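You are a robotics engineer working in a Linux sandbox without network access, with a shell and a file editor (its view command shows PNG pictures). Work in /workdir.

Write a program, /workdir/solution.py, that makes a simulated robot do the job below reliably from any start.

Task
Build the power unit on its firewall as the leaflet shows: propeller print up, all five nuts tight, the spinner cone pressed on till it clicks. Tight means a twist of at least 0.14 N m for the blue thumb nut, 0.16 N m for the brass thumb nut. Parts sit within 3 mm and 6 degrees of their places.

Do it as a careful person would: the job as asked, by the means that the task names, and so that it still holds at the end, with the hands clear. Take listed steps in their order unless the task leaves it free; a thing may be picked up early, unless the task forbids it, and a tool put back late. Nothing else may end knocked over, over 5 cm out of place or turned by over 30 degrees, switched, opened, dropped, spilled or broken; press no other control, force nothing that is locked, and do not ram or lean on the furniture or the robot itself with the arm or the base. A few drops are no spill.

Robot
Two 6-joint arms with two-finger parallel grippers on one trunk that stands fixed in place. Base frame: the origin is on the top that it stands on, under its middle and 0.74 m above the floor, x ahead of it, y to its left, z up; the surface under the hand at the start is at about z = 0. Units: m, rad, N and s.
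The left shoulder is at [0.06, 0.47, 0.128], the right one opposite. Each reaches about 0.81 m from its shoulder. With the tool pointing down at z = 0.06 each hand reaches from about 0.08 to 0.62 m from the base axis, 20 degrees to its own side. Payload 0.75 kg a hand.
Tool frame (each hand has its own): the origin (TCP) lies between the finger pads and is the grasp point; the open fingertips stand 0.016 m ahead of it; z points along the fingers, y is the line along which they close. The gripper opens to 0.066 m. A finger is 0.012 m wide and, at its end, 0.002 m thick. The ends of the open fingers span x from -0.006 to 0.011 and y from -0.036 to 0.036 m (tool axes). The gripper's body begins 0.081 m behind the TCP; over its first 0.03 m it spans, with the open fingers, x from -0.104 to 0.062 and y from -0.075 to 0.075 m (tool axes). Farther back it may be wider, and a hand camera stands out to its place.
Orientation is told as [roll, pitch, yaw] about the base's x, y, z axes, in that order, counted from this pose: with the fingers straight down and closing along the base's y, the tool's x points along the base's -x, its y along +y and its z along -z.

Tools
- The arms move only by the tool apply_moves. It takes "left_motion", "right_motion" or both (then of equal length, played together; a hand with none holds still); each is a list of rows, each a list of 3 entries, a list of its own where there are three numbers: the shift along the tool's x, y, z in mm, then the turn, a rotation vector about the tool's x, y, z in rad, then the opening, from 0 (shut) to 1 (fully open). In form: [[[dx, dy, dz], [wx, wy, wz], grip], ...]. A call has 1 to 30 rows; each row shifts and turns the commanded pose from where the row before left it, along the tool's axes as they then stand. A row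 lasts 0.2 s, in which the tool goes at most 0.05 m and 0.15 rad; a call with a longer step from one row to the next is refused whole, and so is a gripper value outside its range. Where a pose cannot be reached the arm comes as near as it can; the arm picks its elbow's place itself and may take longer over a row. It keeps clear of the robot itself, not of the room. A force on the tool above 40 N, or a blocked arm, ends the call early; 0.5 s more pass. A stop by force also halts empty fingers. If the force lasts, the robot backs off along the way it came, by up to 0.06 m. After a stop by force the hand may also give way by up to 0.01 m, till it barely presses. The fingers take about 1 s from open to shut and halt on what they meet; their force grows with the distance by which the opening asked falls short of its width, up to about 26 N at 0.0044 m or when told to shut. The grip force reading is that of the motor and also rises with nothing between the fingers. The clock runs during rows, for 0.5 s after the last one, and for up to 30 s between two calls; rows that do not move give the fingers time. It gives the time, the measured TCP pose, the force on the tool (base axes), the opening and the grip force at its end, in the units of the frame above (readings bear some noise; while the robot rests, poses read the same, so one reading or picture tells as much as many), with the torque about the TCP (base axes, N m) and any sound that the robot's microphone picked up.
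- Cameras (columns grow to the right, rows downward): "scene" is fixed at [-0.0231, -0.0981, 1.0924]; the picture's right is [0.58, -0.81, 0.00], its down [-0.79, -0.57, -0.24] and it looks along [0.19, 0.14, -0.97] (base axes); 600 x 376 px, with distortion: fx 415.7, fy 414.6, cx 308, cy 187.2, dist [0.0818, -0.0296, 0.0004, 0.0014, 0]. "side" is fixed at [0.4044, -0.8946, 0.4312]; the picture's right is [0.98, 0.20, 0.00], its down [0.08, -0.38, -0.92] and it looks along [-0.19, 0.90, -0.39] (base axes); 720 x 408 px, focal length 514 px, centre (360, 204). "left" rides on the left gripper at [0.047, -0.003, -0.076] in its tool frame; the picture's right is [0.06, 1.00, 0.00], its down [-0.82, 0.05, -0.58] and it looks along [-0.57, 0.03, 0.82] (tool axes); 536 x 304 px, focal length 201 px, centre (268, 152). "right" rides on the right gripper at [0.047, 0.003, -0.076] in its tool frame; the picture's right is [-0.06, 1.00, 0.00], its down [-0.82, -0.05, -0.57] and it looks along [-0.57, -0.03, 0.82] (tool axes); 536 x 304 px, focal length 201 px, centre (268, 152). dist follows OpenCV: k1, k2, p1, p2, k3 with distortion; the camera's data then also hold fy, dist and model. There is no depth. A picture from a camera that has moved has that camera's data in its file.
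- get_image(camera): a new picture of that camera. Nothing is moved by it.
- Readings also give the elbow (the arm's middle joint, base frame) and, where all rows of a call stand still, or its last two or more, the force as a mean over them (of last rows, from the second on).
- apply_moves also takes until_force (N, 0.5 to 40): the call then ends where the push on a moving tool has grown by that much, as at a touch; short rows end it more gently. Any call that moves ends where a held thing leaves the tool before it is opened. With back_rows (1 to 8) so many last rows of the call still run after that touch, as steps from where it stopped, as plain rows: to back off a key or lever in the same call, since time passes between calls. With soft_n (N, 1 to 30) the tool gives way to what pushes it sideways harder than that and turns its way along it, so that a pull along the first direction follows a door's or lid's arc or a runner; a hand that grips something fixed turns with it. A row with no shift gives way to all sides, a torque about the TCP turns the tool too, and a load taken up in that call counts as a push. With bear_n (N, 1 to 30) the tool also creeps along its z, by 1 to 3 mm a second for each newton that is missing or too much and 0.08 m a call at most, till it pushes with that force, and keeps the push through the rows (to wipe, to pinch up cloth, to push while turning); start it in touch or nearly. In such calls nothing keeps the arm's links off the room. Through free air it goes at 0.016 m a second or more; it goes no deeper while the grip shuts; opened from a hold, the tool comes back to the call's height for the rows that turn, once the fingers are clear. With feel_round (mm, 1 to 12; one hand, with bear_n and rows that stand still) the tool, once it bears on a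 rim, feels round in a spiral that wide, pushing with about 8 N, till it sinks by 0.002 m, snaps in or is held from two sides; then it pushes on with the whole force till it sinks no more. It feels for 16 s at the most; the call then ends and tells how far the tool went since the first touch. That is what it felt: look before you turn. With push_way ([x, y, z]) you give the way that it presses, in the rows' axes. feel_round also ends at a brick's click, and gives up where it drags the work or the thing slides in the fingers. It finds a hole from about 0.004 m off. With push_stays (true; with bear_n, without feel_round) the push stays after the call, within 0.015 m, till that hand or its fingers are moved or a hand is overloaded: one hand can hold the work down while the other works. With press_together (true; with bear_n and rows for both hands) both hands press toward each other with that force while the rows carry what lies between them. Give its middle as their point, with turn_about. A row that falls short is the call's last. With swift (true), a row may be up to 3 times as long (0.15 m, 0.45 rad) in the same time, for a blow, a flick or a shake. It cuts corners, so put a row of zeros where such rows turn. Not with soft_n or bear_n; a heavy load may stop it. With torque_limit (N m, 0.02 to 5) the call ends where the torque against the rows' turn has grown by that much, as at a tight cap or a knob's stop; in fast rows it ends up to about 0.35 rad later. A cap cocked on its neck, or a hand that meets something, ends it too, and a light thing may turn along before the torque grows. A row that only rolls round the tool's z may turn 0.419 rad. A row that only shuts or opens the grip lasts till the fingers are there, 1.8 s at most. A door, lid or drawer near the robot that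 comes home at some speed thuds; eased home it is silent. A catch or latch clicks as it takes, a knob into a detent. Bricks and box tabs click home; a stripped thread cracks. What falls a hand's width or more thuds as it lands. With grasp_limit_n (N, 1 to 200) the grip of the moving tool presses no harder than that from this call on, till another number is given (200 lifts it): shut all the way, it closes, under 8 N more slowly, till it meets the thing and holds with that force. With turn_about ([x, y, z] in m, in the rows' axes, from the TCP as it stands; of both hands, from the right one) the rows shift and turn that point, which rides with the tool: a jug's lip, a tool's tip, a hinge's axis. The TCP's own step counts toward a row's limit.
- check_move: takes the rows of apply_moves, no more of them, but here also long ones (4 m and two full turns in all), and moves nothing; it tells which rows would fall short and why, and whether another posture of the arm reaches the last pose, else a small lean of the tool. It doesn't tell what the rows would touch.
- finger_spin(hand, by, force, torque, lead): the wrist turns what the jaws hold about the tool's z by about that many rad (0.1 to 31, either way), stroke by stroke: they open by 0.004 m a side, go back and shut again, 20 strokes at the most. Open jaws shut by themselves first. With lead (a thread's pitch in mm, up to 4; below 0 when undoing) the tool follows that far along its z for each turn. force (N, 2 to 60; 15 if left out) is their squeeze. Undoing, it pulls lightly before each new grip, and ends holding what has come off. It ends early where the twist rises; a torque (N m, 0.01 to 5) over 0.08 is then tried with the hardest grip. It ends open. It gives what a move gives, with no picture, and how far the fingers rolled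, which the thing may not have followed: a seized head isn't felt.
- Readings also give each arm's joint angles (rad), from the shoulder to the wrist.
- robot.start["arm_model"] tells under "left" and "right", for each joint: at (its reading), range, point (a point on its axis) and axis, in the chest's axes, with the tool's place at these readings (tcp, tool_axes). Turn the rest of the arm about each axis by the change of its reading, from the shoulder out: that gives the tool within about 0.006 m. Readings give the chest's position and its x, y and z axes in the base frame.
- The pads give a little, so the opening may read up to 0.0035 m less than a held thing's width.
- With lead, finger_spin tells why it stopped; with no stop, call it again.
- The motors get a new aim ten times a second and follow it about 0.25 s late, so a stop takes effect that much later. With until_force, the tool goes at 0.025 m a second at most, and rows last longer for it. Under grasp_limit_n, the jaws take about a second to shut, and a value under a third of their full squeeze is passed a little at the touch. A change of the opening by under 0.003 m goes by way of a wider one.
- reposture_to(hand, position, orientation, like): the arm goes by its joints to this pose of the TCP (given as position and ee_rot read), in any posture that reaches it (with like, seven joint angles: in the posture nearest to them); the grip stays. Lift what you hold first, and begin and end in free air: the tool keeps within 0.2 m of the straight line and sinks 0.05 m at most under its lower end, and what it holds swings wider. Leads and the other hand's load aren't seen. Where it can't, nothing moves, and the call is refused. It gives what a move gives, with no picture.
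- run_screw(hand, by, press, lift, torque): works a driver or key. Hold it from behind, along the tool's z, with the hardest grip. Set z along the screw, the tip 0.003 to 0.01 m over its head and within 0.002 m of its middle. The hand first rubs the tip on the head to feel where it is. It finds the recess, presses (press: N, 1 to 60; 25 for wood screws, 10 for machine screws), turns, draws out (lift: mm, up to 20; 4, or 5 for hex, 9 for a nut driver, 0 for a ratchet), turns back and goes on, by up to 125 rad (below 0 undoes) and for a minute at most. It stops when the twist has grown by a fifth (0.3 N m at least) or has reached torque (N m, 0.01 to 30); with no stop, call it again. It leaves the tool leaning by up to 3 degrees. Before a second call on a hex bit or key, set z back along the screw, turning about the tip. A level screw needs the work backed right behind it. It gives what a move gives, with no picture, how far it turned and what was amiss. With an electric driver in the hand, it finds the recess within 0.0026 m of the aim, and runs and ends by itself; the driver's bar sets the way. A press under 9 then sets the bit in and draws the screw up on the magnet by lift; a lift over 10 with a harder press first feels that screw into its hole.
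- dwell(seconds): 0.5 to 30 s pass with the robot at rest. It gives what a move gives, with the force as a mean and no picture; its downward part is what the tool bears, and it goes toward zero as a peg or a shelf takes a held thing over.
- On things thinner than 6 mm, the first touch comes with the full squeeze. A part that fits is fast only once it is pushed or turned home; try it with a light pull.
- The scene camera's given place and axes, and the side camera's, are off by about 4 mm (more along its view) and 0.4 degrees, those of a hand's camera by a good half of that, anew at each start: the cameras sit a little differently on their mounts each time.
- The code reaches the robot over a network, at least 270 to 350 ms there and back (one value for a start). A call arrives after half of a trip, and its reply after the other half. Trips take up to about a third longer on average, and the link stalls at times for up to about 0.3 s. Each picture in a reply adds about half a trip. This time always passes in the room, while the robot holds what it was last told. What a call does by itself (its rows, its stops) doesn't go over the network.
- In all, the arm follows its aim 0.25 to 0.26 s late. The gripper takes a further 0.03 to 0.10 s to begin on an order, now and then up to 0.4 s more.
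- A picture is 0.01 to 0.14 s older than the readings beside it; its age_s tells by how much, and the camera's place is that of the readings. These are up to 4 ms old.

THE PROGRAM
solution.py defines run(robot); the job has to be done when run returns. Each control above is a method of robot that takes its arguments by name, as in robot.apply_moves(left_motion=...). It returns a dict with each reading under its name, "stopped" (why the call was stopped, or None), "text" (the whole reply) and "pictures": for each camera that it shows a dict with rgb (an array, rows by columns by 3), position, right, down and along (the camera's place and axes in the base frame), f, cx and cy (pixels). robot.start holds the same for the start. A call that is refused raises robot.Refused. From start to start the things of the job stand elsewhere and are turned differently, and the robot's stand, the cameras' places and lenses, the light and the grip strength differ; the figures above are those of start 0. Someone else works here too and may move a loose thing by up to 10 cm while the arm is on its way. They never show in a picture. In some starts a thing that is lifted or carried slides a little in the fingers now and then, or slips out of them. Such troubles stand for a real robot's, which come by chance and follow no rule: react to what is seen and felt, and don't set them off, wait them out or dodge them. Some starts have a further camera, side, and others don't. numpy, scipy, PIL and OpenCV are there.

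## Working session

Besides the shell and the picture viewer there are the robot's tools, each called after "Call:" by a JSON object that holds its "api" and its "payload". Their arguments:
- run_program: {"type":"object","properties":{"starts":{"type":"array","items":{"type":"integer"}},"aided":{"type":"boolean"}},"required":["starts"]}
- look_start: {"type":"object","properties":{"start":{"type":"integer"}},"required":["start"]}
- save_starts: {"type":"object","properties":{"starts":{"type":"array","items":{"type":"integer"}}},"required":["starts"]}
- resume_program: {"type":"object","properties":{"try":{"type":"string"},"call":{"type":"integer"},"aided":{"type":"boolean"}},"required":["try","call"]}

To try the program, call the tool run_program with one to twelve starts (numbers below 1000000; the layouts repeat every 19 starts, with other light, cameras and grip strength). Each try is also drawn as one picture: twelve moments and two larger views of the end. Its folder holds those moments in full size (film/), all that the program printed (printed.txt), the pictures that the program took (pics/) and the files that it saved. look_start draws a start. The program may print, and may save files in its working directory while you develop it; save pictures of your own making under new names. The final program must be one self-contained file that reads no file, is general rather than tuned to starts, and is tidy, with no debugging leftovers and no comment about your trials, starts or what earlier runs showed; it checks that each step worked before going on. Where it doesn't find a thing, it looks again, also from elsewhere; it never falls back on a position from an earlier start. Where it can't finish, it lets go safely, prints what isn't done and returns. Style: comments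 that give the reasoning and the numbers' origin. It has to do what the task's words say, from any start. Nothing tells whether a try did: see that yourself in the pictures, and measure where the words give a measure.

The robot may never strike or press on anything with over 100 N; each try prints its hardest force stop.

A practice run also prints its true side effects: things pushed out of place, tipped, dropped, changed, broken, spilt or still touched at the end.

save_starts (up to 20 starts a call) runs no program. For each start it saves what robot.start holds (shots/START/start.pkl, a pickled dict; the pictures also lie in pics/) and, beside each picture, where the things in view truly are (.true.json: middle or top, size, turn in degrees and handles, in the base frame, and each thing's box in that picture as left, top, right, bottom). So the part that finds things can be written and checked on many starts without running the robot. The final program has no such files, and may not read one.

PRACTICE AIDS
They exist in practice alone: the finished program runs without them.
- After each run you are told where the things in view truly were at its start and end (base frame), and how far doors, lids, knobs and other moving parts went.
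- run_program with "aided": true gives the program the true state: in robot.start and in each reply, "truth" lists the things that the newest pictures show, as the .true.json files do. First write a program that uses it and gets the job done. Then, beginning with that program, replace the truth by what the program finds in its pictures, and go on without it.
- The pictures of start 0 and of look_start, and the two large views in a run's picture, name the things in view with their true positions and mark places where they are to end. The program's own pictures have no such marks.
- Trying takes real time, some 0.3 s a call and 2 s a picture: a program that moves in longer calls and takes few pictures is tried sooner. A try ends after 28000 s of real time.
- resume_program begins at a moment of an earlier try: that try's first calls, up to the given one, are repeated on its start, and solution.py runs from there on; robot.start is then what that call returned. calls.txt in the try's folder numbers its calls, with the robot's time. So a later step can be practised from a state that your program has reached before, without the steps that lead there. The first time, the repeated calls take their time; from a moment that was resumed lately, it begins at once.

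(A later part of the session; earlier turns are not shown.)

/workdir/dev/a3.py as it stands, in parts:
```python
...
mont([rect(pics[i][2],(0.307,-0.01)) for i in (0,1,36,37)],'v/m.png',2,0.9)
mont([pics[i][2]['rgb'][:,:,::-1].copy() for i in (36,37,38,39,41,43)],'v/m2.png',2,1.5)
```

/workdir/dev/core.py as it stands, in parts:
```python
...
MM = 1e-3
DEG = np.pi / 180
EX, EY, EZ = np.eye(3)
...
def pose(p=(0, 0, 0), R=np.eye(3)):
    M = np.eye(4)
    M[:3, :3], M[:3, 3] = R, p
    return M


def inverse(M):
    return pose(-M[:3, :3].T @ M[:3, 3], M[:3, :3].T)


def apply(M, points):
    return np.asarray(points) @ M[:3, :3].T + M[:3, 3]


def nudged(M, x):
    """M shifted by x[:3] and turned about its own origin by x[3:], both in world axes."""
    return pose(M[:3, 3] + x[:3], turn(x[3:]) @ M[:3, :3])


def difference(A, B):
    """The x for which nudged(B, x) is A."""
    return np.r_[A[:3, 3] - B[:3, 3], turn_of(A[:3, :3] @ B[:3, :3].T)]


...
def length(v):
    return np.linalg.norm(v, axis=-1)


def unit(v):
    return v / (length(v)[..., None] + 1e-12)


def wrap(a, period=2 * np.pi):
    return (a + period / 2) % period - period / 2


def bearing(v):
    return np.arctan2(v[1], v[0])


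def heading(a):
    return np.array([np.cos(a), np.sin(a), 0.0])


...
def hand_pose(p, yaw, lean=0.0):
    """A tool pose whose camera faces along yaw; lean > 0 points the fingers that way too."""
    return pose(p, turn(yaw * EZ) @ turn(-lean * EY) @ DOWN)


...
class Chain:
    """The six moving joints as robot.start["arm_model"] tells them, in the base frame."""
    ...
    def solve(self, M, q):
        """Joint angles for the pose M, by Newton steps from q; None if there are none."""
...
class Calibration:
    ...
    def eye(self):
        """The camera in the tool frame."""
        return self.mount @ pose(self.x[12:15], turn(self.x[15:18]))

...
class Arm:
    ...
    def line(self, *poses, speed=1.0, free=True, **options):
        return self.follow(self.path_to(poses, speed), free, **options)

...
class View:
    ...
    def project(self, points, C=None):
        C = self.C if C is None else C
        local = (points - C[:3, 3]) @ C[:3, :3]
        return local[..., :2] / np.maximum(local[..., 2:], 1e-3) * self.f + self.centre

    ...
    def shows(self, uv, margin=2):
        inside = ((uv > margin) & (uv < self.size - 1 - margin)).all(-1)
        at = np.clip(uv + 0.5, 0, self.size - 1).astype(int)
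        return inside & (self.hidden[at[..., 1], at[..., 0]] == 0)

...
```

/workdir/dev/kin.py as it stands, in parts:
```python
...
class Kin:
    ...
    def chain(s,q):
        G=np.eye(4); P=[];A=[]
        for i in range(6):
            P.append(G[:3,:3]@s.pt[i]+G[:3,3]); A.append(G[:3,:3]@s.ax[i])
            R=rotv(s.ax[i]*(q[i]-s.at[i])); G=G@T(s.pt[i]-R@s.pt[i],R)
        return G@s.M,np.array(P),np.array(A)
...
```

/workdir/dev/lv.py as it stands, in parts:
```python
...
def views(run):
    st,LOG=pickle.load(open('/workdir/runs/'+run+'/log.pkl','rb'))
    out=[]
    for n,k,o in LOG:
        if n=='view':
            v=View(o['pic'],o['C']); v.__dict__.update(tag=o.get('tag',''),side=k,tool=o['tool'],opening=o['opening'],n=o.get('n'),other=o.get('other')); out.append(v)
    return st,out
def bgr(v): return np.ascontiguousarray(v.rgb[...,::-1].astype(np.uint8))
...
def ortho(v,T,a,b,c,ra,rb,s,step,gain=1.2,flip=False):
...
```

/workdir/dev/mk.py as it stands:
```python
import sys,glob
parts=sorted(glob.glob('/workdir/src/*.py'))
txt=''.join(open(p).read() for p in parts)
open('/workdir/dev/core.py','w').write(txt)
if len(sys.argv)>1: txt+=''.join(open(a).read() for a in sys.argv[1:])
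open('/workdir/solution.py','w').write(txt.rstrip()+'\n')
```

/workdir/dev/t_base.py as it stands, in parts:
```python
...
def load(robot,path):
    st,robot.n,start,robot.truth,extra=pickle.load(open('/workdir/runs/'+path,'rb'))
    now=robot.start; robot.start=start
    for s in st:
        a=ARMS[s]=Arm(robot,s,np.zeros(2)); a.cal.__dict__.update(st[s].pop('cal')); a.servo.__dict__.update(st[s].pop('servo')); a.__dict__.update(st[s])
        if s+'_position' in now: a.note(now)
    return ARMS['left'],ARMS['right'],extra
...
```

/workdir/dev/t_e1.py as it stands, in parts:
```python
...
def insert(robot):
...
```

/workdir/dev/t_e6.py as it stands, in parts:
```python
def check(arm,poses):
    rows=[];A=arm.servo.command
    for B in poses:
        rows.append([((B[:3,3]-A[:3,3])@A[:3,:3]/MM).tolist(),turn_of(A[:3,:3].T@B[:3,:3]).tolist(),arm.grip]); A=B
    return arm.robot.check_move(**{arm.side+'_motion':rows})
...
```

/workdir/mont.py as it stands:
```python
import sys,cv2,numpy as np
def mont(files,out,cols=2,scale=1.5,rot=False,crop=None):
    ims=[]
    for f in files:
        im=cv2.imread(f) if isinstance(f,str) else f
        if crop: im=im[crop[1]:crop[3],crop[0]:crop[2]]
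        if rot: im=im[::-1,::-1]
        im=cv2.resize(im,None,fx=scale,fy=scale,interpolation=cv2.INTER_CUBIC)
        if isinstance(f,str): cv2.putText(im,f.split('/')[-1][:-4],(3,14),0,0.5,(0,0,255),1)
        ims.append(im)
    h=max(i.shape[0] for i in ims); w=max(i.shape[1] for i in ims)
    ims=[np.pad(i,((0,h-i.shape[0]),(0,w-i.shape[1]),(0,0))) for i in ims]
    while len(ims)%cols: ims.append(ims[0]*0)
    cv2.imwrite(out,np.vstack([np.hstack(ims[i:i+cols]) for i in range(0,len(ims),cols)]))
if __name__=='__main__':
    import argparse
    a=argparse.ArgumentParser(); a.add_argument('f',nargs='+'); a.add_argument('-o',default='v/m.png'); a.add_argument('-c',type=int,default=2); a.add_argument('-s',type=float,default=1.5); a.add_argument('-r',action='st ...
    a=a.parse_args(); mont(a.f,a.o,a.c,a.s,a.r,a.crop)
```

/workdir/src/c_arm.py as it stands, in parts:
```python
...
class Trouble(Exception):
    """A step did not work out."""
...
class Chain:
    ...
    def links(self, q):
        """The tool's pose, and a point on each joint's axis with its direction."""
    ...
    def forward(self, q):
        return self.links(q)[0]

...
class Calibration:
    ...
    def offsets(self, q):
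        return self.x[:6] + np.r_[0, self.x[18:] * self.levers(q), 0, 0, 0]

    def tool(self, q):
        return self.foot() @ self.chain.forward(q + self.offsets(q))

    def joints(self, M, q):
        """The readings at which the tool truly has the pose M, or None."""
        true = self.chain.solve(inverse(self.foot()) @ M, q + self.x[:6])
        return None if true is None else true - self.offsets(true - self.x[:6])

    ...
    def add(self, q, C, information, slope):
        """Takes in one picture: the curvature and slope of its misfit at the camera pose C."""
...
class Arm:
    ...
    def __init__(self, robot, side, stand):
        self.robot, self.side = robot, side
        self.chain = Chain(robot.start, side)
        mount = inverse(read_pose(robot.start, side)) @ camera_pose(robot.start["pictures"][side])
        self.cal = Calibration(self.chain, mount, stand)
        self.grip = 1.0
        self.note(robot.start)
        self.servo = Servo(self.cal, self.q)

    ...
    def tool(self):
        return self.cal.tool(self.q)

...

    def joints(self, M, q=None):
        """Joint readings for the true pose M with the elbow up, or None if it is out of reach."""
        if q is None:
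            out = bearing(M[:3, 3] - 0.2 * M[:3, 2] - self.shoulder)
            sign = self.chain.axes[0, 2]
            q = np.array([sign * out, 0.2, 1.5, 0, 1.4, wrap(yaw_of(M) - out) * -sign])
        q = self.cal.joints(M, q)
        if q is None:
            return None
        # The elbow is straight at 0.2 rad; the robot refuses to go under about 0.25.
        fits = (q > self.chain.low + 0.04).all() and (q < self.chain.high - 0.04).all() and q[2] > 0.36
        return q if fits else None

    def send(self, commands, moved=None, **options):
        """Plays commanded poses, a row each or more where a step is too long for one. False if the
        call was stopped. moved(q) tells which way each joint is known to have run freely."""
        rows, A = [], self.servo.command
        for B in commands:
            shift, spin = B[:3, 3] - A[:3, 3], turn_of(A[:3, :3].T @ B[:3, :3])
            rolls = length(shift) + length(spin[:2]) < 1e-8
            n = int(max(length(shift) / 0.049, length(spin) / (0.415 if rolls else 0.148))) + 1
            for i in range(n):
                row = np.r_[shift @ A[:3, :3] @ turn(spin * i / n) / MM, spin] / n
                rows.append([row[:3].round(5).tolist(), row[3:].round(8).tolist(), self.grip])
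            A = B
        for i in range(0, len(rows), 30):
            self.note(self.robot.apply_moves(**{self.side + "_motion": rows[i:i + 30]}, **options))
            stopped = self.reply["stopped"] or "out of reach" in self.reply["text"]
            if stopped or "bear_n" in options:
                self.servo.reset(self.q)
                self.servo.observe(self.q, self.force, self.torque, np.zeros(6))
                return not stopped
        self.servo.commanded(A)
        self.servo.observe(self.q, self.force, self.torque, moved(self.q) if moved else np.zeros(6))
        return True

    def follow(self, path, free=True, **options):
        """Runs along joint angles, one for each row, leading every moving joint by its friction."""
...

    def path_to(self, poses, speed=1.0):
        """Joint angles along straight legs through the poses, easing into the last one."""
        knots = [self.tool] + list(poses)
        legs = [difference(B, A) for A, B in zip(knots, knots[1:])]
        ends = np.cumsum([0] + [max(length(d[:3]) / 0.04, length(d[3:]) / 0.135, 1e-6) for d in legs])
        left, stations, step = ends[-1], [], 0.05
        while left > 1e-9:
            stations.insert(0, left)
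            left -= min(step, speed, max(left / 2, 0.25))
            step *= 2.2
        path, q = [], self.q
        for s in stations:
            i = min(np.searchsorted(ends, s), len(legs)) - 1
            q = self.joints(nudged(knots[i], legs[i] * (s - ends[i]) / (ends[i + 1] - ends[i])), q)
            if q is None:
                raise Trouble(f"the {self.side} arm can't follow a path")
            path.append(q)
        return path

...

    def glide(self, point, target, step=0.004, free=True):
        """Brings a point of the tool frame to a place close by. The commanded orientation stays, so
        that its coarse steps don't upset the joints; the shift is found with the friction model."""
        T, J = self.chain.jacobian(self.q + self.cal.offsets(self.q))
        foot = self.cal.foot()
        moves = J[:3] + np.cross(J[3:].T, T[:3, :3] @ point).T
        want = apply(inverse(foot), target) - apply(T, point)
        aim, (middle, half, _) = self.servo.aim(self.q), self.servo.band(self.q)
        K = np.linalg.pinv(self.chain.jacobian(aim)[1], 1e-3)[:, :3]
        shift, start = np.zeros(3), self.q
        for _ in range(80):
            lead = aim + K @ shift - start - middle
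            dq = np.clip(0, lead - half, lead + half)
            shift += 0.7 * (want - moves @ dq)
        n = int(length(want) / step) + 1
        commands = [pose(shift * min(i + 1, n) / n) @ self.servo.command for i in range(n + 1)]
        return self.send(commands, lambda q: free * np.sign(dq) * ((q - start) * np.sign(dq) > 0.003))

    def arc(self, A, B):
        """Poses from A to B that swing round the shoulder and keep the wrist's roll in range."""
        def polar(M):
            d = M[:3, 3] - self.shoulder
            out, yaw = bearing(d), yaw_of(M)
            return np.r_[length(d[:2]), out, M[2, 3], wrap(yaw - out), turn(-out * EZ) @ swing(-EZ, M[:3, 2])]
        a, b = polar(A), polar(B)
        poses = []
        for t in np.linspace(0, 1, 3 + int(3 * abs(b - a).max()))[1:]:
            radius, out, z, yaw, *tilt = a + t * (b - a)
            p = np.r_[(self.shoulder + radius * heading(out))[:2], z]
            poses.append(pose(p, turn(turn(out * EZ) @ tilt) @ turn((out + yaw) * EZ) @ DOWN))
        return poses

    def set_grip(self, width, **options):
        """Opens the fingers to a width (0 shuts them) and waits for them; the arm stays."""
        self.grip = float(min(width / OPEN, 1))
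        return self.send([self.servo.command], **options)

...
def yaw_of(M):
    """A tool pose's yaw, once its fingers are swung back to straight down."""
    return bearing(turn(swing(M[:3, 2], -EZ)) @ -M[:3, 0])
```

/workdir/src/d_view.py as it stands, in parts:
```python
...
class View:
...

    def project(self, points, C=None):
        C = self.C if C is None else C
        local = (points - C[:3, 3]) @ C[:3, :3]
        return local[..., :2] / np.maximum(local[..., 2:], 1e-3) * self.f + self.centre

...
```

View /workdir/v/m1.png

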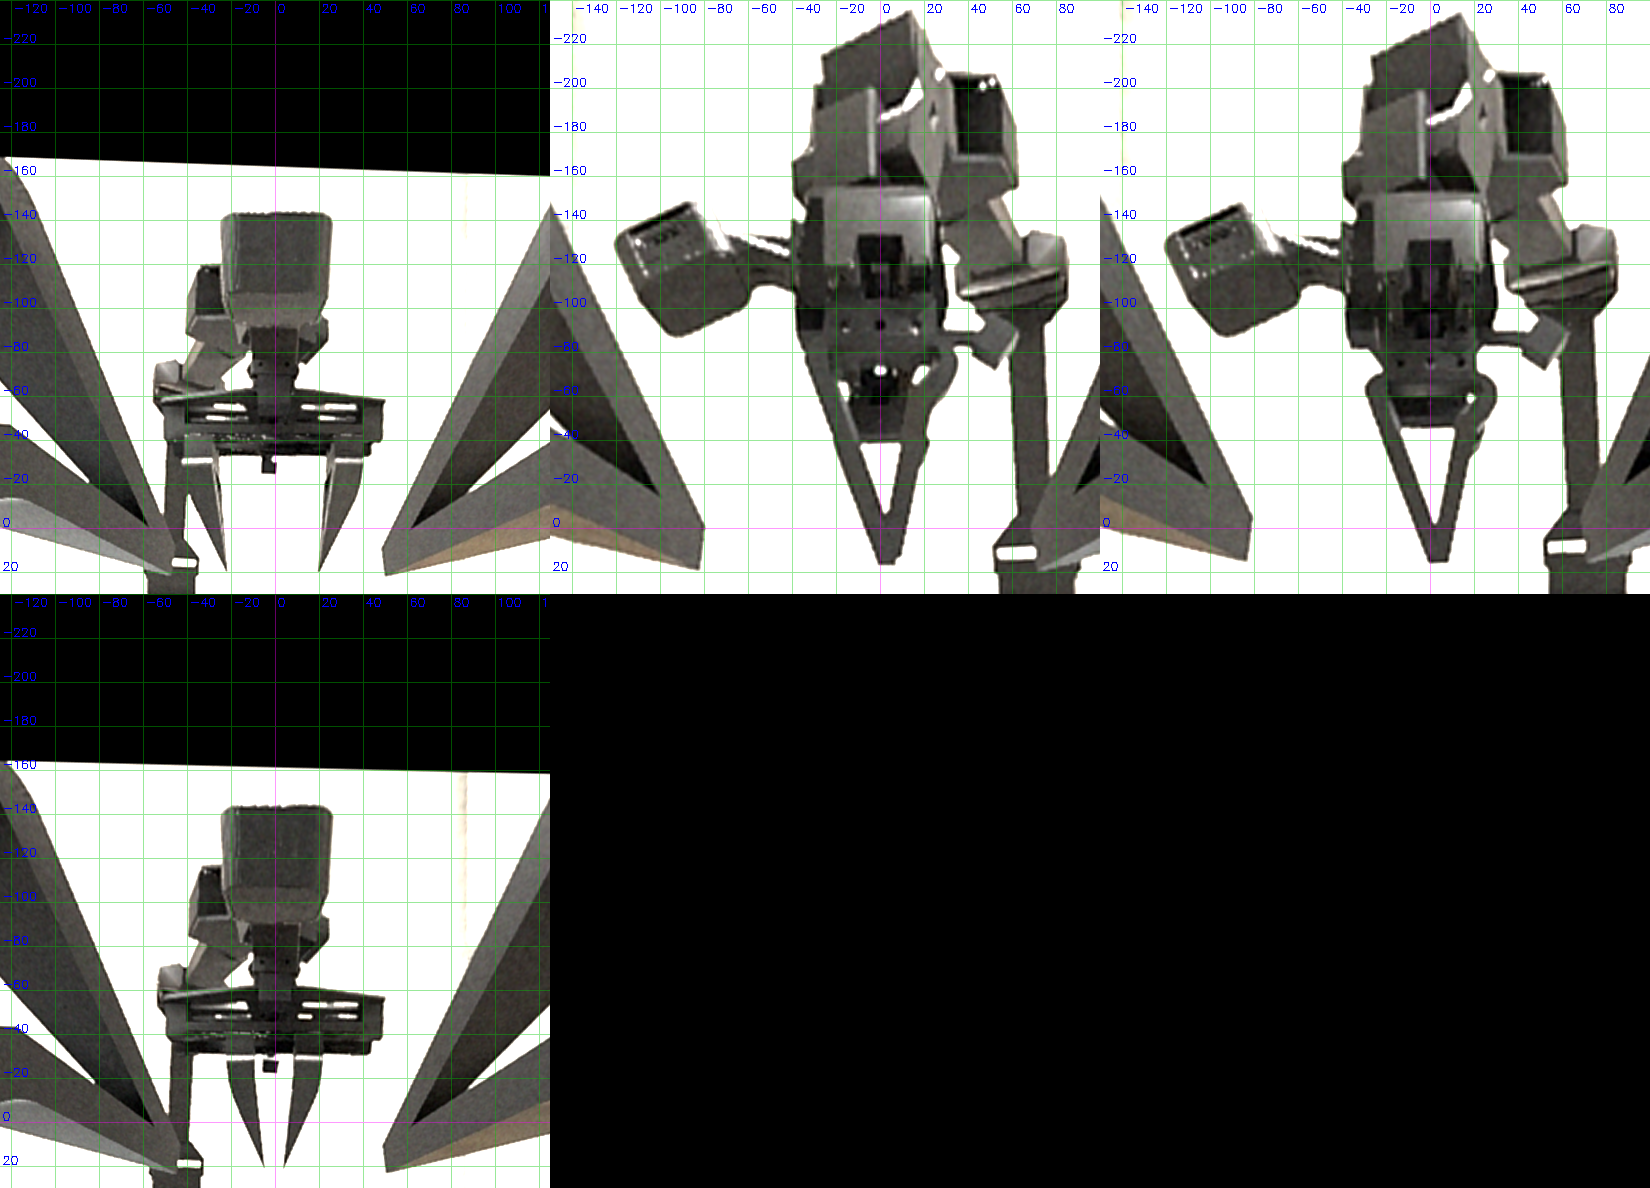

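```bash
cd /workdir; cat > dev/c4.py <<'E'
from lv import *
import re
D=pickle.load(open('runs/012_start8/check.pkl','rb'))
st=pickle.load(open('shots/8/start.pkl','rb')); ch=Chain(st,'right'); sh=ch.points[1]
def box(x,y,z,step=12):
    g=np.stack(np.meshgrid(*[np.linspace(a,b,int((b-a)/step)+2) for a,b in (x,y,z)],indexing='ij'),-1).reshape(-1,3); return g*MM
parts=dict(front=box((-120,-60),(-26,26),(-148,-88)),rail=box((-27,27),(-76,76),(-112,-68)),cam=box((30,63),(-9,9),(-100,-70)),wrist=box((-38,38),(-32,32),(-200,-112)),
 fing=np.array([(x,s*(33+y),z) for z,xs,y in ((16,(-2,8.5),1.5),(0,(-7.5,11),6),(-30,(-18,19),20),(-50,(-25,25),26)) for x in xs for s in(1,-1)])*MM)
rows=[]
for far,near,r in D:
    m=re.search(r'short by ([\d.]+) m and ([\d.]+)',r['text']); sb=float(m.group(1)) if m else 0
    q=ch.solve(near,np.array([bearing(near[:3,3]-sh),-.4,2.3,0,1.3,0]) if 0 else None) if 0 else None
    o={}
    for k,p in parts.items():
        P=apply(near,p)-sh*[1,1,0]; rr=length(P[:,:2]); i=rr.argmin(); o[k]=(rr[i],P[i,2])
    rows.append((min(v[0] for v in o.values()),sb,near[2,3],o))
rows.sort(key=lambda r:r[0])
for m,sb,z,o in rows:
    if 0.03<m<0.11 or (sb and m>=0.11): k=min(o,key=lambda k:o[k][0]); print('%3.0f short %3.0f tcpz %3.0f %s at z %3.0f'%(m*1e3,sb*1e3,z*1e3,k,o[k][1]*1e3),'wrist %3.0f'%(o['wrist'][0]*1e3))
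E
timeout 200 python3 dev/c4.py
```

```text
 32 short   0 tcpz 195 front at z 343 wrist  49
 33 short   0 tcpz 150 rail at z 232 wrist  77
 34 short   0 tcpz 166 wrist at z 320 wrist  34
 34 short   0 tcpz 135 rail at z 247 wrist  78
 35 short  15 tcpz 101 rail at z 212 wrist  77
 35 short  21 tcpz  94 rail at z 206 wrist  79
 36 short  39 tcpz  77 rail at z 189 wrist  76
 36 short   0 tcpz 132 rail at z 244 wrist  57
 37 short  62 tcpz  50 rail at z 123 wrist  72
 39 short  45 tcpz  93 rail at z 205 wrist  55
 39 short   0 tcpz 172 rail at z 284 wrist  83
 39 short  33 tcpz  79 rail at z 191 wrist  82
 39 short   0 tcpz 193 rail at z 305 wrist  73
 40 short   0 tcpz 103 rail at z 172 wrist  84
 40 short   0 tcpz 181 rail at z 293 wrist  81
 41 short   0 tcpz 101 cam at z 201 wrist  66
 41 short  44 tcpz  76 rail at z 188 wrist  62
 42 short   0 tcpz 139 cam at z 239 wrist  54
 44 short  25 tcpz  85 cam at z 185 wrist  58
 45 short   0 tcpz 171 front at z 319 wrist  62
 46 short  31 tcpz  18 cam at z 118 wrist  71
 46 short  36 tcpz  69 rail at z 181 wrist  90
 47 short   0 tcpz 107 rail at z 192 wrist  73
 47 short  19 tcpz  43 front at z 191 wrist  84
 48 short   0 tcpz 189 cam at z 266 wrist  69
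 48 short   0 tcpz  63 front at z 211 wrist  95
 49 short   0 tcpz 165 rail at z 277 wrist  92
 49 short   0 tcpz 173 rail at z 285 wrist  62
 49 short   0 tcpz 178 cam at z 278 wrist  74
 50 short  32 tcpz  51 cam at z 150 wrist  64
 51 short   0 tcpz 131 rail at z 243 wrist  72
 51 short  19 tcpz  96 rail at z 196 wrist  95
 51 short  60 tcpz  51 rail at z 124 wrist  75
 52 short  40 tcpz  35 rail at z 134 wrist  84
 52 short   0 tcpz 196 cam at z 296 wrist  62
 52 short  18 tcpz  92 rail at z 204 wrist  96
 55 short   0 tcpz 187 rail at z 299 wrist  96
 55 short   0 tcpz 193 front at z 341 wrist  94
 56 short   0 tcpz 147 rail at z 219 wrist  76
 56 short   0 tcpz 157 wrist at z 315 wrist  56
 56 short   0 tcpz 184 front at z 332 wrist  70
 56 short   0 tcpz 134 rail at z 246 wrist  99
 58 short   0 tcpz 172 cam at z 264 wrist  66
 59 short   6 tcpz  92 rail at z 204 wrist  89
 59 short  16 tcpz  75 rail at z 187 wrist 103
 59 short  25 tcpz  64 rail at z 176 wrist  89
 60 short   0 tcpz 136 fing at z 126 wrist  94
 60 short  13 tcpz  82 rail at z 194 wrist  92
 60 short   0 tcpz 128 cam at z 228 wrist  82
 62 short   0 tcpz 144 rail at z 256 wrist  97
 62 short   0 tcpz 147 rail at z 259 wrist 104
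 62 short   5 tcpz  30 front at z 178 wrist 103
 62 short   0 tcpz 174 rail at z 286 wrist 106
 63 short   6 tcpz  90 rail at z 163 wrist 108
 64 short  21 tcpz  38 cam at z 138 wrist  77
 64 short   0 tcpz 192 rail at z 304 wrist 108
 65 short  22 tcpz  64 rail at z 176 wrist 109
 65 short  17 tcpz  64 rail at z 176 wrist  99
 66 short   6 tcpz  46 cam at z 146 wrist  90
 66 short   0 tcpz  99 rail at z 182 wrist 110
 67 short   0 tcpz 184 rail at z 254 wrist 111
 67 short   0 tcpz 198 front at z 305 wrist  88
 69 short   0 tcpz 156 cam at z 256 wrist  71
 69 short  28 tcpz  41 rail at z 153 wrist 113
 69 short   0 tcpz 170 cam at z 270 wrist  93
 70 short  22 tcpz  51 rail at z 163 wrist 114
 70 short   0 tcpz  78 rail at z 186 wrist  96
 70 short  26 tcpz  31 rail at z 135 wrist  91
 70 short  10 tcpz  81 cam at z 181 wrist  84
 70 short   0 tcpz 145 wrist at z 310 wrist  70
 70 short   0 tcpz 178 cam at z 278 wrist  79
 72 short   0 tcpz 131 rail at z 243 wrist 108
 73 short   0 tcpz 188 rail at z 256 wrist 102
 74 short  25 tcpz  17 rail at z 129 wrist 118
 75 short   0 tcpz 165 rail at z 277 wrist 119
 77 short   9 tcpz  38 cam at z 138 wrist  91
 77 short   6 tcpz  60 rail at z 172 wrist 121
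 80 short  33 tcpz  31 fing at z  22 wrist 118
 80 short   3 tcpz  74 rail at z 147 wrist 125
 81 short   0 tcpz 142 rail at z 247 wrist 106
 81 short   0 tcpz 173 cam at z 273 wrist 105
 81 short  15 tcpz  51 rail at z 163 wrist 107
 81 short   0 tcpz 197 rail at z 309 wrist 119
 82 short   0 tcpz  96 rail at z 208 wrist 124
 83 short   0 tcpz  91 rail at z 203 wrist 119
 83 short   0 tcpz 151 cam at z 251 wrist  86
 84 short  10 tcpz  37 rail at z 149 wrist 128
 84 short   0 tcpz  89 front at z 237 wrist 133
 85 short   0 tcpz 154 cam at z 254 wrist  91
 86 short   0 tcpz 182 rail at z 294 wrist 127
 86 short   0 tcpz 103 front at z 251 wrist 129
 88 short  10 tcpz  22 rail at z 134 wrist 132
 92 short   0 tcpz  53 rail at z 165 wrist 106
 93 short   9 tcpz  40 rail at z 111 wrist 122
 93 short   0 tcpz 143 rail at z 216 wrist 136
 93 short   0 tcpz  98 rail at z 210 wrist 130
 94 short   0 tcpz  94 rail at z 206 wrist 123
 95 short   0 tcpz  30 rail at z 131 wrist 139
 98 short   0 tcpz  26 front at z 174 wrist 118
 99 short   0 tcpz 121 rail at z 233 wrist 126
102 short   0 tcpz 125 cam at z 225 wrist 120
102 short   0 tcpz  88 rail at z 161 wrist 140
103 short   0 tcpz 117 rail at z 229 wrist 147
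103 short   0 tcpz 167 rail at z 279 wrist 144
103 short   0 tcpz 138 front at z 286 wrist 145
104 short   0 tcpz  61 rail at z 173 wrist 119
104 short   0 tcpz  57 rail at z 169 wrist 130
104 short   0 tcpz 188 rail at z 300 wrist 115
106 short   0 tcpz 175 front at z 292 wrist 160
107 short   0 tcpz 196 rail at z 308 wrist 112
110 short   0 tcpz  15 cam at z 106 wrist 149
110 short   0 tcpz 169 rail at z 281 wrist 154
```

```bash
cd /workdir; cat > dev/c5.py <<'E'
from lv import *
ims=[]
for run in ('004_start0','004_start5'):
    st,V=views(run)
    xs=np.arange(-0.62,0.55,0.0015); ys=np.arange(-0.85,0.85,0.0015)
    P=np.stack(np.meshgrid(-xs-0.07,-ys,[0.0],indexing='ij'),-1)[:,:,0]
    acc=np.zeros(P.shape); W=np.zeros(P.shape[:2])+1e-9
    for v in V:
        uv=v.project(P); ok=v.shows(uv)&((P-v.C[:3,3])@v.C[:3,2]>0.05)
        im=cv2.remap(v.rgb,uv.astype(np.float32),None,cv2.INTER_LINEAR)
        w=ok*(im.mean(2)>55)/length(P-v.C[:3,3])**8
        acc+=im*w[...,None]; W+=w
    o=(acc/W[...,None])[...,::-1].astype(np.uint8).copy()
    for x in np.arange(-.6,.51,.1):
        r=int((-x-0.07+0.62)/0.0015); cv2.line(o,(0,r),(1200,r),(0,200,0)); cv2.putText(o,'%.1f'%x,(0,r),0,0.45,(0,0,255))
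    for y in np.arange(-.8,.81,.1):
        c=int((-y+0.85)/0.0015); cv2.line(o,(c,0),(c,800),(0,200,0)); cv2.putText(o,'%.1f'%y,(c,12),0,0.45,(0,0,255))
    ims.append(o)
mont(ims,'v/m1.png',1,0.9)
st,V=views('012_start8'); a=V[-1]
st,V=views('004_start0')
mont([ortho(v,np.eye(4),0,2,y,(100,450),(-10,330),1.5,50,flip=True,gain=1) for v,y in ((a,-190),(V[13],-190),(V[1],165))],'v/m2.png',3,1)
E
timeout 200 python3 dev/c5.py
```

```text
(no output)
```

View /workdir/v/m1.png

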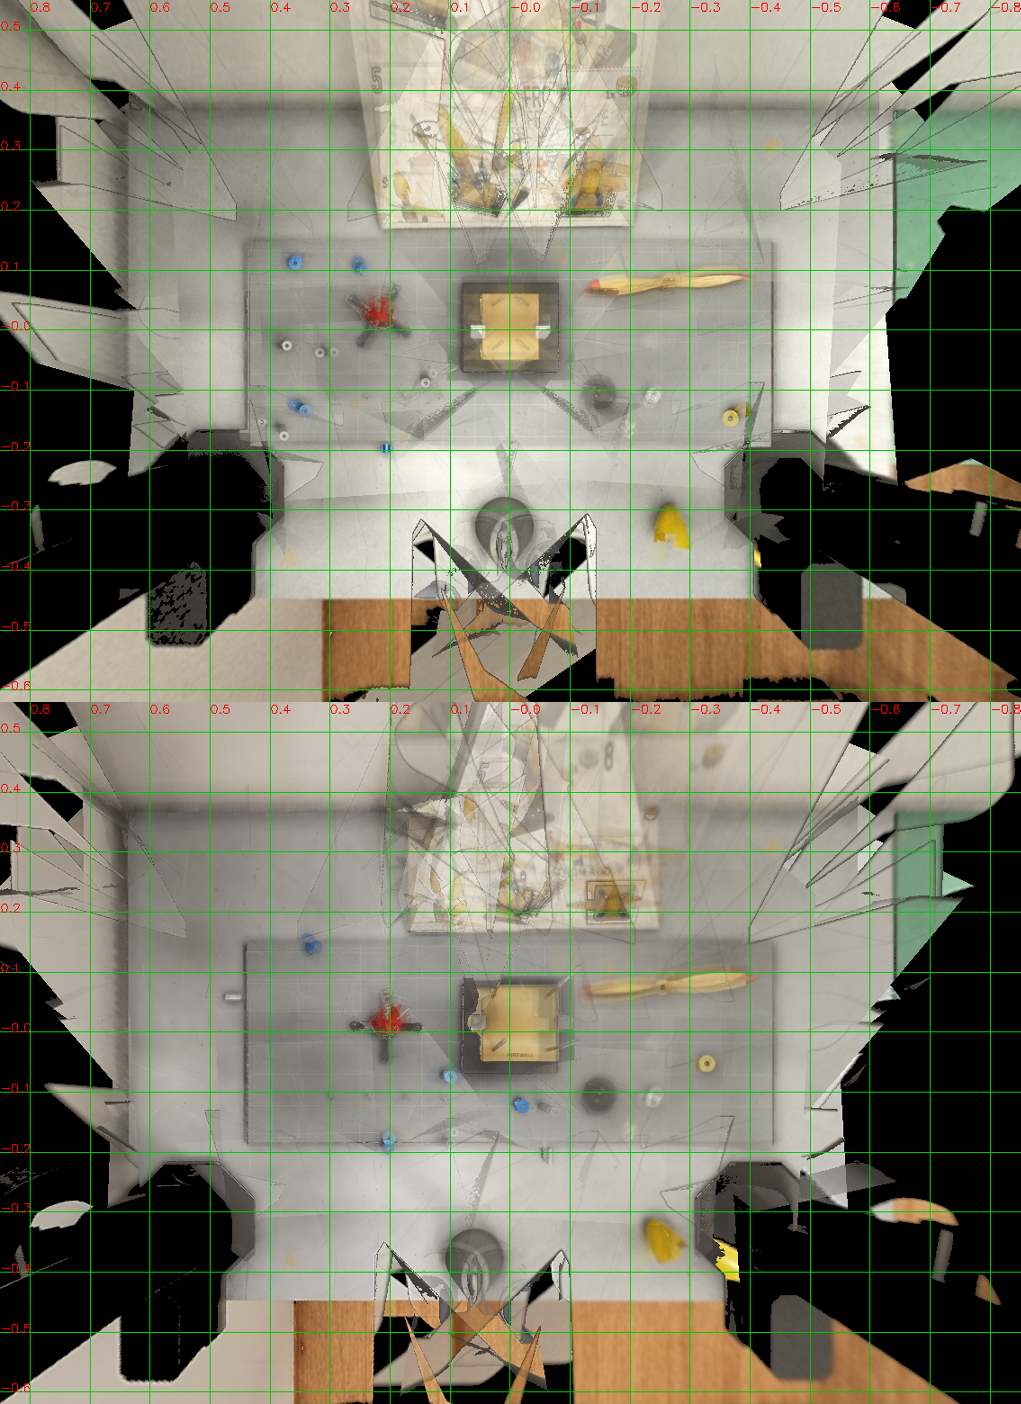

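View /workdir/v/m2.png

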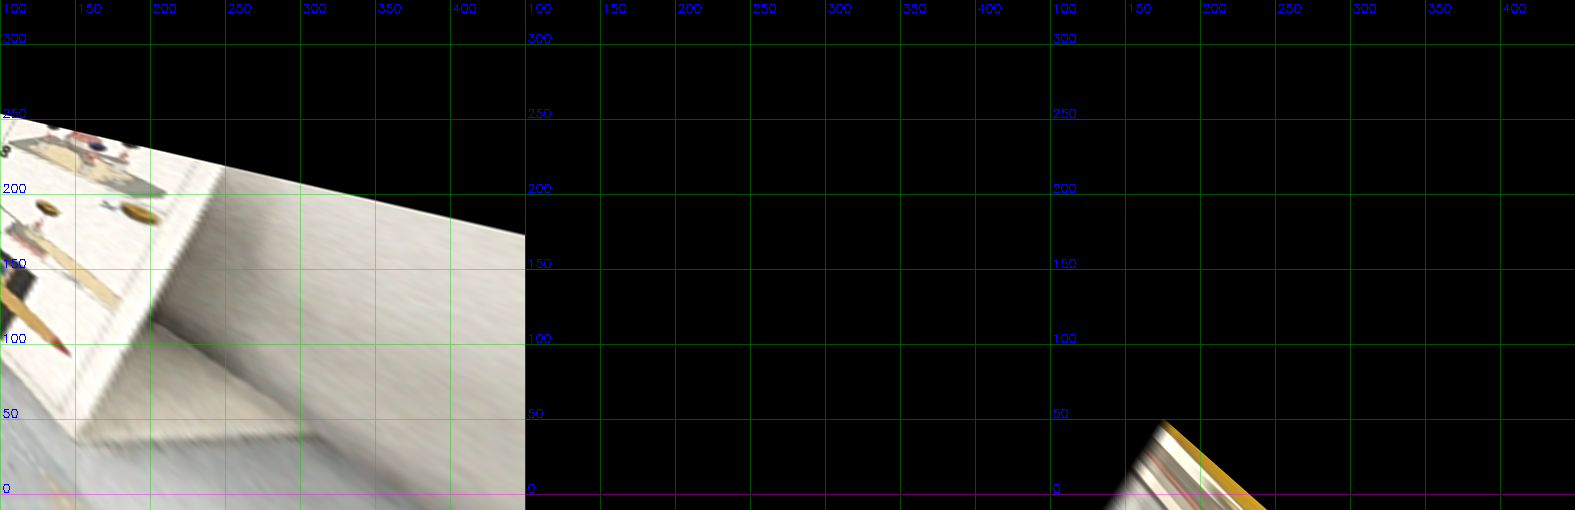

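```bash
cd /workdir; python3 - <<'E'
import re
s=open('src/c_arm.py').read()
old=s[s.index('    def joints(self, M, q=None):\n        """Joint readings for the true pose M with the elbow up'):s.index('    def send(self')]
new='''    def joints(self, M, q=None):
        """Joint readings near q for the true pose M, or None if it is out of reach."""
        if not 0.17 < length(apply(M, WRIST) - self.shoulder) < self.span:
            return None
        if q is None:
            out, sign = bearing(apply(M, WRIST) - self.shoulder), self.chain.axes[0, 2]
            q = np.array([sign * out, 0.2, 1.5, 0, 1.4, wrap(yaw_of(M) - out) * -sign])
        q = self.cal.joints(M, q)
        # The elbow is straight at 0.2 rad and the wrist at 0; the arm is unsteady near either.
        fits = q is not None and q[2] > 0.34 and q[4] > 0.3 and abs(q[3]) < 1.7
        return q if fits and (q > self.chain.low + 0.04).all() and (q < self.chain.high - 0.04).all() else None

'''
s=s.replace(old,new)
old=s[s.index('    def path_to(self'):s.index('    def glide(self')]
new='''    def through(self, knots, free=True, speed=1.0, **options):
        """Runs through the joint angles in knots, as fast as rows may go, and eases into the last."""
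        knots = np.array([self.q] + list(knots))
        fine = np.concatenate([np.linspace(a, b, 6)[:-1] for a, b in zip(knots, knots[1:])] + [knots[-1:]])
        poses = [self.chain.forward(q) for q in fine]
        legs = [difference(B, A) for A, B in zip(poses, poses[1:])]
        ends = np.cumsum([0] + [max(length(d[:3]) / 0.042, length(d[3:]) / 0.135, 1e-6) for d in legs])
        left, stations, step = ends[-1], [], 0.05
        while left > 1e-9:
            stations.insert(0, left)
            left -= min(step, speed, max(left / 2, 0.25))
            step *= 2.2
        return self.follow(np.array([np.interp(stations, ends, joint) for joint in fine.T]).T, free, **options)

    def straight(self, M, q):
        """Joint angles along the straight line from the pose at q to M, or None if it can't be done."""
        A, knots = self.cal.tool(q), []
        step = difference(M, A)
        for t in np.linspace(0, 1, int(length(step[:3]) / 0.025) + 2)[1:]:
            q = self.joints(nudged(A, t * step), q)
            if q is None:
                return None
            knots.append(q)
        return knots

    def line(self, M, **options):
        knots = self.straight(M, self.q)
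        if knots is None:
            raise Trouble(f"the {self.side} arm can't follow a straight line")
        return self.through(knots, **options)

'''
s=s.replace(old,new)
old=s[s.index('    def arc(self'):s.index('    def set_grip(')]
s=s.replace(old,'')
s=s.replace('''        self.grip = 1.0
''','''        self.span = length(np.diff(self.chain.points[[1, 2, 4]], axis=0)).sum()
        self.grip = 1.0
''')
open('src/c_arm.py','w').write(s)
E
cat > src/b_dims.py <<'E'
# ------------------------------------------------------------------------------------------------
# Dimensions (m) of the hand and the kit, measured in calibrated hand-camera pictures.
# ------------------------------------------------------------------------------------------------
OPEN = 0.066
TIP = np.array([0.003, 0, 0.016])            # the middle of the fingers' ends in the tool frame
WRIST = np.array([0, 0, -0.2])               # where the wrist's three axes meet
BOARD_MIDDLE, BOARD_HALF, BOARD_TOP = np.array([-0.0198, 0.00055]), np.array([0.165, 0.44]), 0.012
GRID = 0.05                                  # the board's ruling, centred on the board
BASE_HALF, BASE_TOP = np.array([0.07, 0.08]), 0.028
PLY_HALF, PLY_TOP = 0.052, 0.034
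STUDS = 0.0372 * np.array([[1, 1], [1, -1], [-1, -1], [-1, 1]])
STUD_TOP = 0.075
# The board's three wooden rests (backplate, washer, propeller) and its four bare pegs.
RESTS, REST_TOP = BOARD_MIDDLE + np.array([[-0.09, -0.15], [-0.09, -0.235], [0.09, -0.26]]), 0.022
PEGS = BOARD_MIDDLE + np.array([[-0.09, y] for y in (0.12, 0.18, 0.24, 0.3)])


def finger_points(width, side):
    """Points on the outline of the finger on the tool's +y (side 1) or -y, at an opening."""
    # Along z: the two x edges, how far the inner face stands back from the tip's, the thickness.
    table = np.array([[-68, -27, 27, 7, 21], [-50, -25, 25, 5.5, 20], [-30, -18, 19, 4, 16],
                      [-15, -13, 15, 2.5, 10.5], [0, -7.5, 11, 1.2, 4.5], [16, -2, 8.5, 0, 1.5]])
    z = np.r_[-68:-20:10, -19:17:5]
    low, high, back, thick = (np.interp(z, table[:, 0], column) for column in table.T[1:])
    return MM * np.vstack([np.c_[x, side * (width / 2 / MM + y), z]
                           for x in (low, (low + high) / 2, high) for y in (back, back + thick)])


def _body_points():
    """Points on the rest of the hand: the box in front, its stalk, the rail, the camera, the motor."""
    boxes = [(-120, -60, 26, -148, -88), (-60, -35, 14, -135, -108), (-27, 27, 76, -112, -68),
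             (30, 63, 9, -100, -70), (-38, 38, 32, -225, -112)]
    points = []
    for x0, x1, y, z0, z1 in boxes:
        grid = np.stack(np.meshgrid(*[np.linspace(a, b, int((b - a) / 22) + 2)
                                      for a, b in ((x0, x1), (-y, y), (z0, z1))]), -1).reshape(-1, 3)
        points.append(grid[((grid == [x0, -y, z0]) | (grid == [x1, y, z1])).any(1)])
    points = np.vstack(points)
    return MM * points[points[:, 2] < np.interp(points[:, 0], [-120, -93], [-110, -87]) + 100 * (points[:, 0] > -90)]


BODY = _body_points()


def floor_at(p):
    """The height of the bare table, board or stand under the points."""
    xy = np.asarray(p)[..., :2]
    return np.select([(abs(xy) < PLY_HALF).all(-1), (abs(xy) < BASE_HALF).all(-1),
                      (abs(xy - BOARD_MIDDLE) < BOARD_HALF).all(-1)], [PLY_TOP, BASE_TOP, BOARD_TOP], 0.0)


E
cat > src/e_room.py <<'E'
# ------------------------------------------------------------------------------------------------
# Keeping clear. A solid is a row: the middle and the half sides of an upright box, a radius that is
# added round it sideways, and a padding added all round. That covers boxes, posts and balls.
# ------------------------------------------------------------------------------------------------
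def box(low, high):
    return np.r_[np.add(low, high) / 2, np.subtract(high, low) / 2, 0, 0]


def post(xy, radius, top, padding=0.0):
    return np.r_[xy[:2], top / 2, 0, 0, top / 2, radius, padding]


def ball_solids(balls):
    return np.c_[balls[:, :3], np.zeros((len(balls), 4)), balls[:, 3]]


def fixed_solids(arms):
    solids = [box((-1, -1, -0.1), (1, 1, 0)), box((0.36, -1, 0), (1, 1, 1)), box((-1, 0.63, 0), (1, 1, 1)),
              box((*(BOARD_MIDDLE - BOARD_HALF), 0), (*(BOARD_MIDDLE + BOARD_HALF), BOARD_TOP)),
              box((*-BASE_HALF, 0), (*BASE_HALF, BASE_TOP)), box((-PLY_HALF, -PLY_HALF, 0), (PLY_HALF, PLY_HALF, PLY_TOP))]
    solids += [post((0, side * 0.056), 0.012, 0.044) for side in (1, -1)]                   # the clamps
    solids += [post(xy, 0.003, STUD_TOP) for xy in STUDS] + [post(xy, 0.003, 0.029) for xy in PEGS]
    solids += [post(xy, radius, top) for xy in RESTS for radius, top in ((0.009, REST_TOP), (0.003, 0.034))]
    # The leaflet leans back by 28 degrees; it may stand some centimetres to either side.
    solids += [box((0.165 + 0.53 * z, -0.28, z), (0.4, 0.28, z + 0.03)) for z in np.arange(0, 0.28, 0.03)]
    # The robot refuses to come within about 0.02 m of its own feet and of its mast, which leans back.
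    for arm in arms:
        solids += [post(arm.shoulder, 0.068, 0.155, 0.028), post(arm.shoulder, 0.098, 0.018, 0.02)]
    mast = arms[0].cal.foot()[:3, 3]
    solids += [post(mast, 0.045, 0.04, 0.012), post(mast, 0.028, 0.1, 0.02), post(mast - 0.02 * EX, 0.025, 0.6, 0.02)]
    return np.array(solids)


def clearance(balls, solids):
    """The least gap between any of the balls (x, y, z, radius) and any of the solids."""
    def gaps(points, solids):
        out = np.maximum(abs(points[:, None] - solids[:, :3]) - solids[:, 3:6], 0)
        return np.hypot(np.maximum(np.hypot(out[..., 0], out[..., 1]) - solids[:, 6], 0), out[..., 2]) - solids[:, 7]
    low, high = balls[:, :3].min(0), balls[:, :3].max(0)
    near = (abs(solids[:, :3] - (low + high) / 2) < (high - low) / 2 + solids[:, 3:6] + 0.06
            + solids[:, 6:].sum(1, keepdims=True)).all(1)
    return (gaps(balls[:, :3], solids[near]) - balls[:, 3:]).min(initial=0.06)


def hand_balls(width, load=np.zeros((0, 4))):
    """The hand and its load as balls in the tool frame. Their radii are the margin that the hand's
    pose calls for: 1.5 mm at the fingertips, and 2.5 degrees about them."""
    points = np.vstack([finger_points(width, 1), finger_points(width, -1), BODY])
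    return np.vstack([np.c_[points, 0.0015 + 0.044 * length(points - TIP)], load])


def placed(M, balls):
    return np.c_[apply(M, balls[:, :3]), balls[:, 3]]


def arm_clearance(arm, q, balls, solids):
    """The gap of the hand's balls, and of the forearm (0.04 m thick all round), at the joints q."""
    M, points, _ = arm.chain.links(q + arm.cal.offsets(q))
    foot = arm.cal.foot()
    forearm = np.c_[np.linspace(points[4], points[3], 3), np.full(3, 0.045)]
    return clearance(np.vstack([placed(foot @ M, balls), placed(foot, forearm)]), solids)


def route(arm, goal, balls, solids):
    """Joint angles to run through on the way to goal: the lowest way that keeps clear, so that
    what is carried has not far to fall. Both ends may lie nearer to things than the rest."""
    def lifted(q, z):
        M = arm.cal.tool(q)
        inward = unit((arm.shoulder - M[:3, 3]) * [1, 1, 0])
        for share in (0, 0.5, 1, 2, -0.5):
            rise = max(z - M[2, 3], 0)
            up = arm.joints(pose(rise * (EZ + share * inward)) @ M, q)
            if up is not None:
                return up
        return q

    def worst(knots):
        stations = np.concatenate([np.linspace(a, b, int(abs(b - a) @ REACH_PER_JOINT / 0.02) + 2)[1:]
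                                   for a, b in zip([arm.q] + knots, knots)])
        from_ends = [np.maximum(0, abs(stations - end) @ REACH_PER_JOINT - 0.02) for end in (arm.q, goal)]
        wanted = np.minimum(0.015, np.minimum(ends[0] + 0.1 * from_ends[0], ends[1] + 0.1 * from_ends[1]))
        least = 0.0
        for q, gap in zip(stations, wanted):
            least = min(least, arm_clearance(arm, q, balls, solids) - gap)
            if least < best[0]:
                break
        return least

    ends = [min(arm_clearance(arm, q, balls, solids), 0.01) - 0.002 for q in (arm.q, goal)]
    lowest = min(arm.cal.tool(q)[2, 3] for q in (arm.q, goal))
    ways = [lambda: [goal]] + [lambda z=z: [lifted(arm.q, z), lifted(goal, z), goal]
                               for z in np.arange(lowest + 0.03, 0.3, 0.035)]
    # Last resort: draw the arm in to a middling posture, and swing and roll it there.
    ways.append(lambda: [lifted(arm.q, 0.2)] + [np.r_[q[0], -0.25, 1.7, 0, 1.75, q[5]] for q in (arm.q, goal)]
                + [lifted(goal, 0.2), goal])
    best = -np.inf, None
    for way in ways:
        knots = way()
        best = max(best, (worst(knots), knots), key=lambda pair: pair[0])
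        if best[0] >= 0:
            break
    if best[0] < -0.012:
        raise Trouble(f"no clear way for the {arm.side} arm")
    return best[1]


REACH_PER_JOINT = np.array([0.45, 0.45, 0.35, 0.2, 0.2, 0.12])      # the hand's travel per radian, about


def strain(q):
    """A cost for postures in which the arm is imprecise or has little room left."""
    return (6 * max(0.8 - q[2], 0) + 2 * max(q[2] - 2.2, 0) + 2 * max(0.7 - q[4], 0) + 2 * max(q[4] - 2, 0)
            + 0.3 * abs(q[3]) + 0.1 * abs(q[5]) + 2 * max(abs(q[5]) - 2.6, 0))


def viewpoints(arm, point, balls, solids, distance=0.16, elevation=58 * DEG):
    """Postures from which the camera sees the point between the open fingers, one for each side
    that allows it: (cost, the camera's bearing, joints)."""
    found = []
    for yaw in np.arange(0, 2 * np.pi, 30 * DEG):
        for extra, (farther, steeper, off_axis) in enumerate(
                [(0, 0, 32), (0, 0, 15), (0.03, 10, 38), (0.04, -12, 15), (0.07, 15, 38), (0.1, 0, 20)]):
            up = min(elevation + steeper * DEG, 85 * DEG)
            M = hand_pose(np.zeros(3), yaw, np.pi / 2 - up - off_axis * DEG)
            M[:3, 3] = (point + (distance + farther) * (np.sin(up) * EZ - np.cos(up) * heading(yaw))
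                        - M[:3, :3] @ arm.cal.eye()[:3, 3])
            q = arm.joints(M)
            if q is not None and arm_clearance(arm, q, balls, solids) > 0.008:
                found.append((0.35 * extra + 0.5 * strain(q), yaw, q))
                break
    return found


E
python3 - <<'E'
s=open('/workdir/src/d_view.py').read()
s=s.replace('''    def project(self, points, C=None):''','''    def hide_fingers(self, tool, width):
        for side in (1, -1):
            outline = cv2.convexHull(self.project(apply(tool, finger_points(width, side))).astype(np.float32))
            cv2.fillConvexPoly(self.hidden, outline.round().astype(np.int32), 1)
        self.hidden = cv2.dilate(self.hidden, np.ones((5, 5), np.uint8))

    def project(self, points, C=None):''')
open('/workdir/src/d_view.py','w').write(s)
E
python3 dev/mk.py; cat > dev/c6.py <<'E'
from lv import *
print(len(BODY),len(hand_balls(0.03)))
st=pickle.load(open('shots/8/start.pkl','rb')); ch=Chain(st,'right'); print(apply(inverse(ch.tool),ch.points[3:]).round(4)*1000,length(np.diff(ch.points[[1,2,4]],axis=0)))
ims=[]
for run,idx in (('010_start8',(12,13,14,45,60)),('011_start8',(0,8)),('012_start8',(2,14))):
    st,V=views(run)
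    for i in idx:
        v=V[i]; v.hide_fingers(v.tool,v.opening); im=np.clip(bgr(v)*1.6,0,255).astype(np.uint8)
        cs,_=cv2.findContours(v.hidden,cv2.RETR_LIST,cv2.CHAIN_APPROX_NONE); cv2.drawContours(im,cs,-1,(0,255,0),1); ims.append(im)
mont(ims,'v/m1.png',3,1)
E
timeout 100 python3 dev/c6.py
```

```text
302 458
[[  99.9   -0.3 -200.6]
 [  -0.1   -0.1 -199.7]
 [  -0.    -0.1  -95. ]] [0.31 0.3 ]
```

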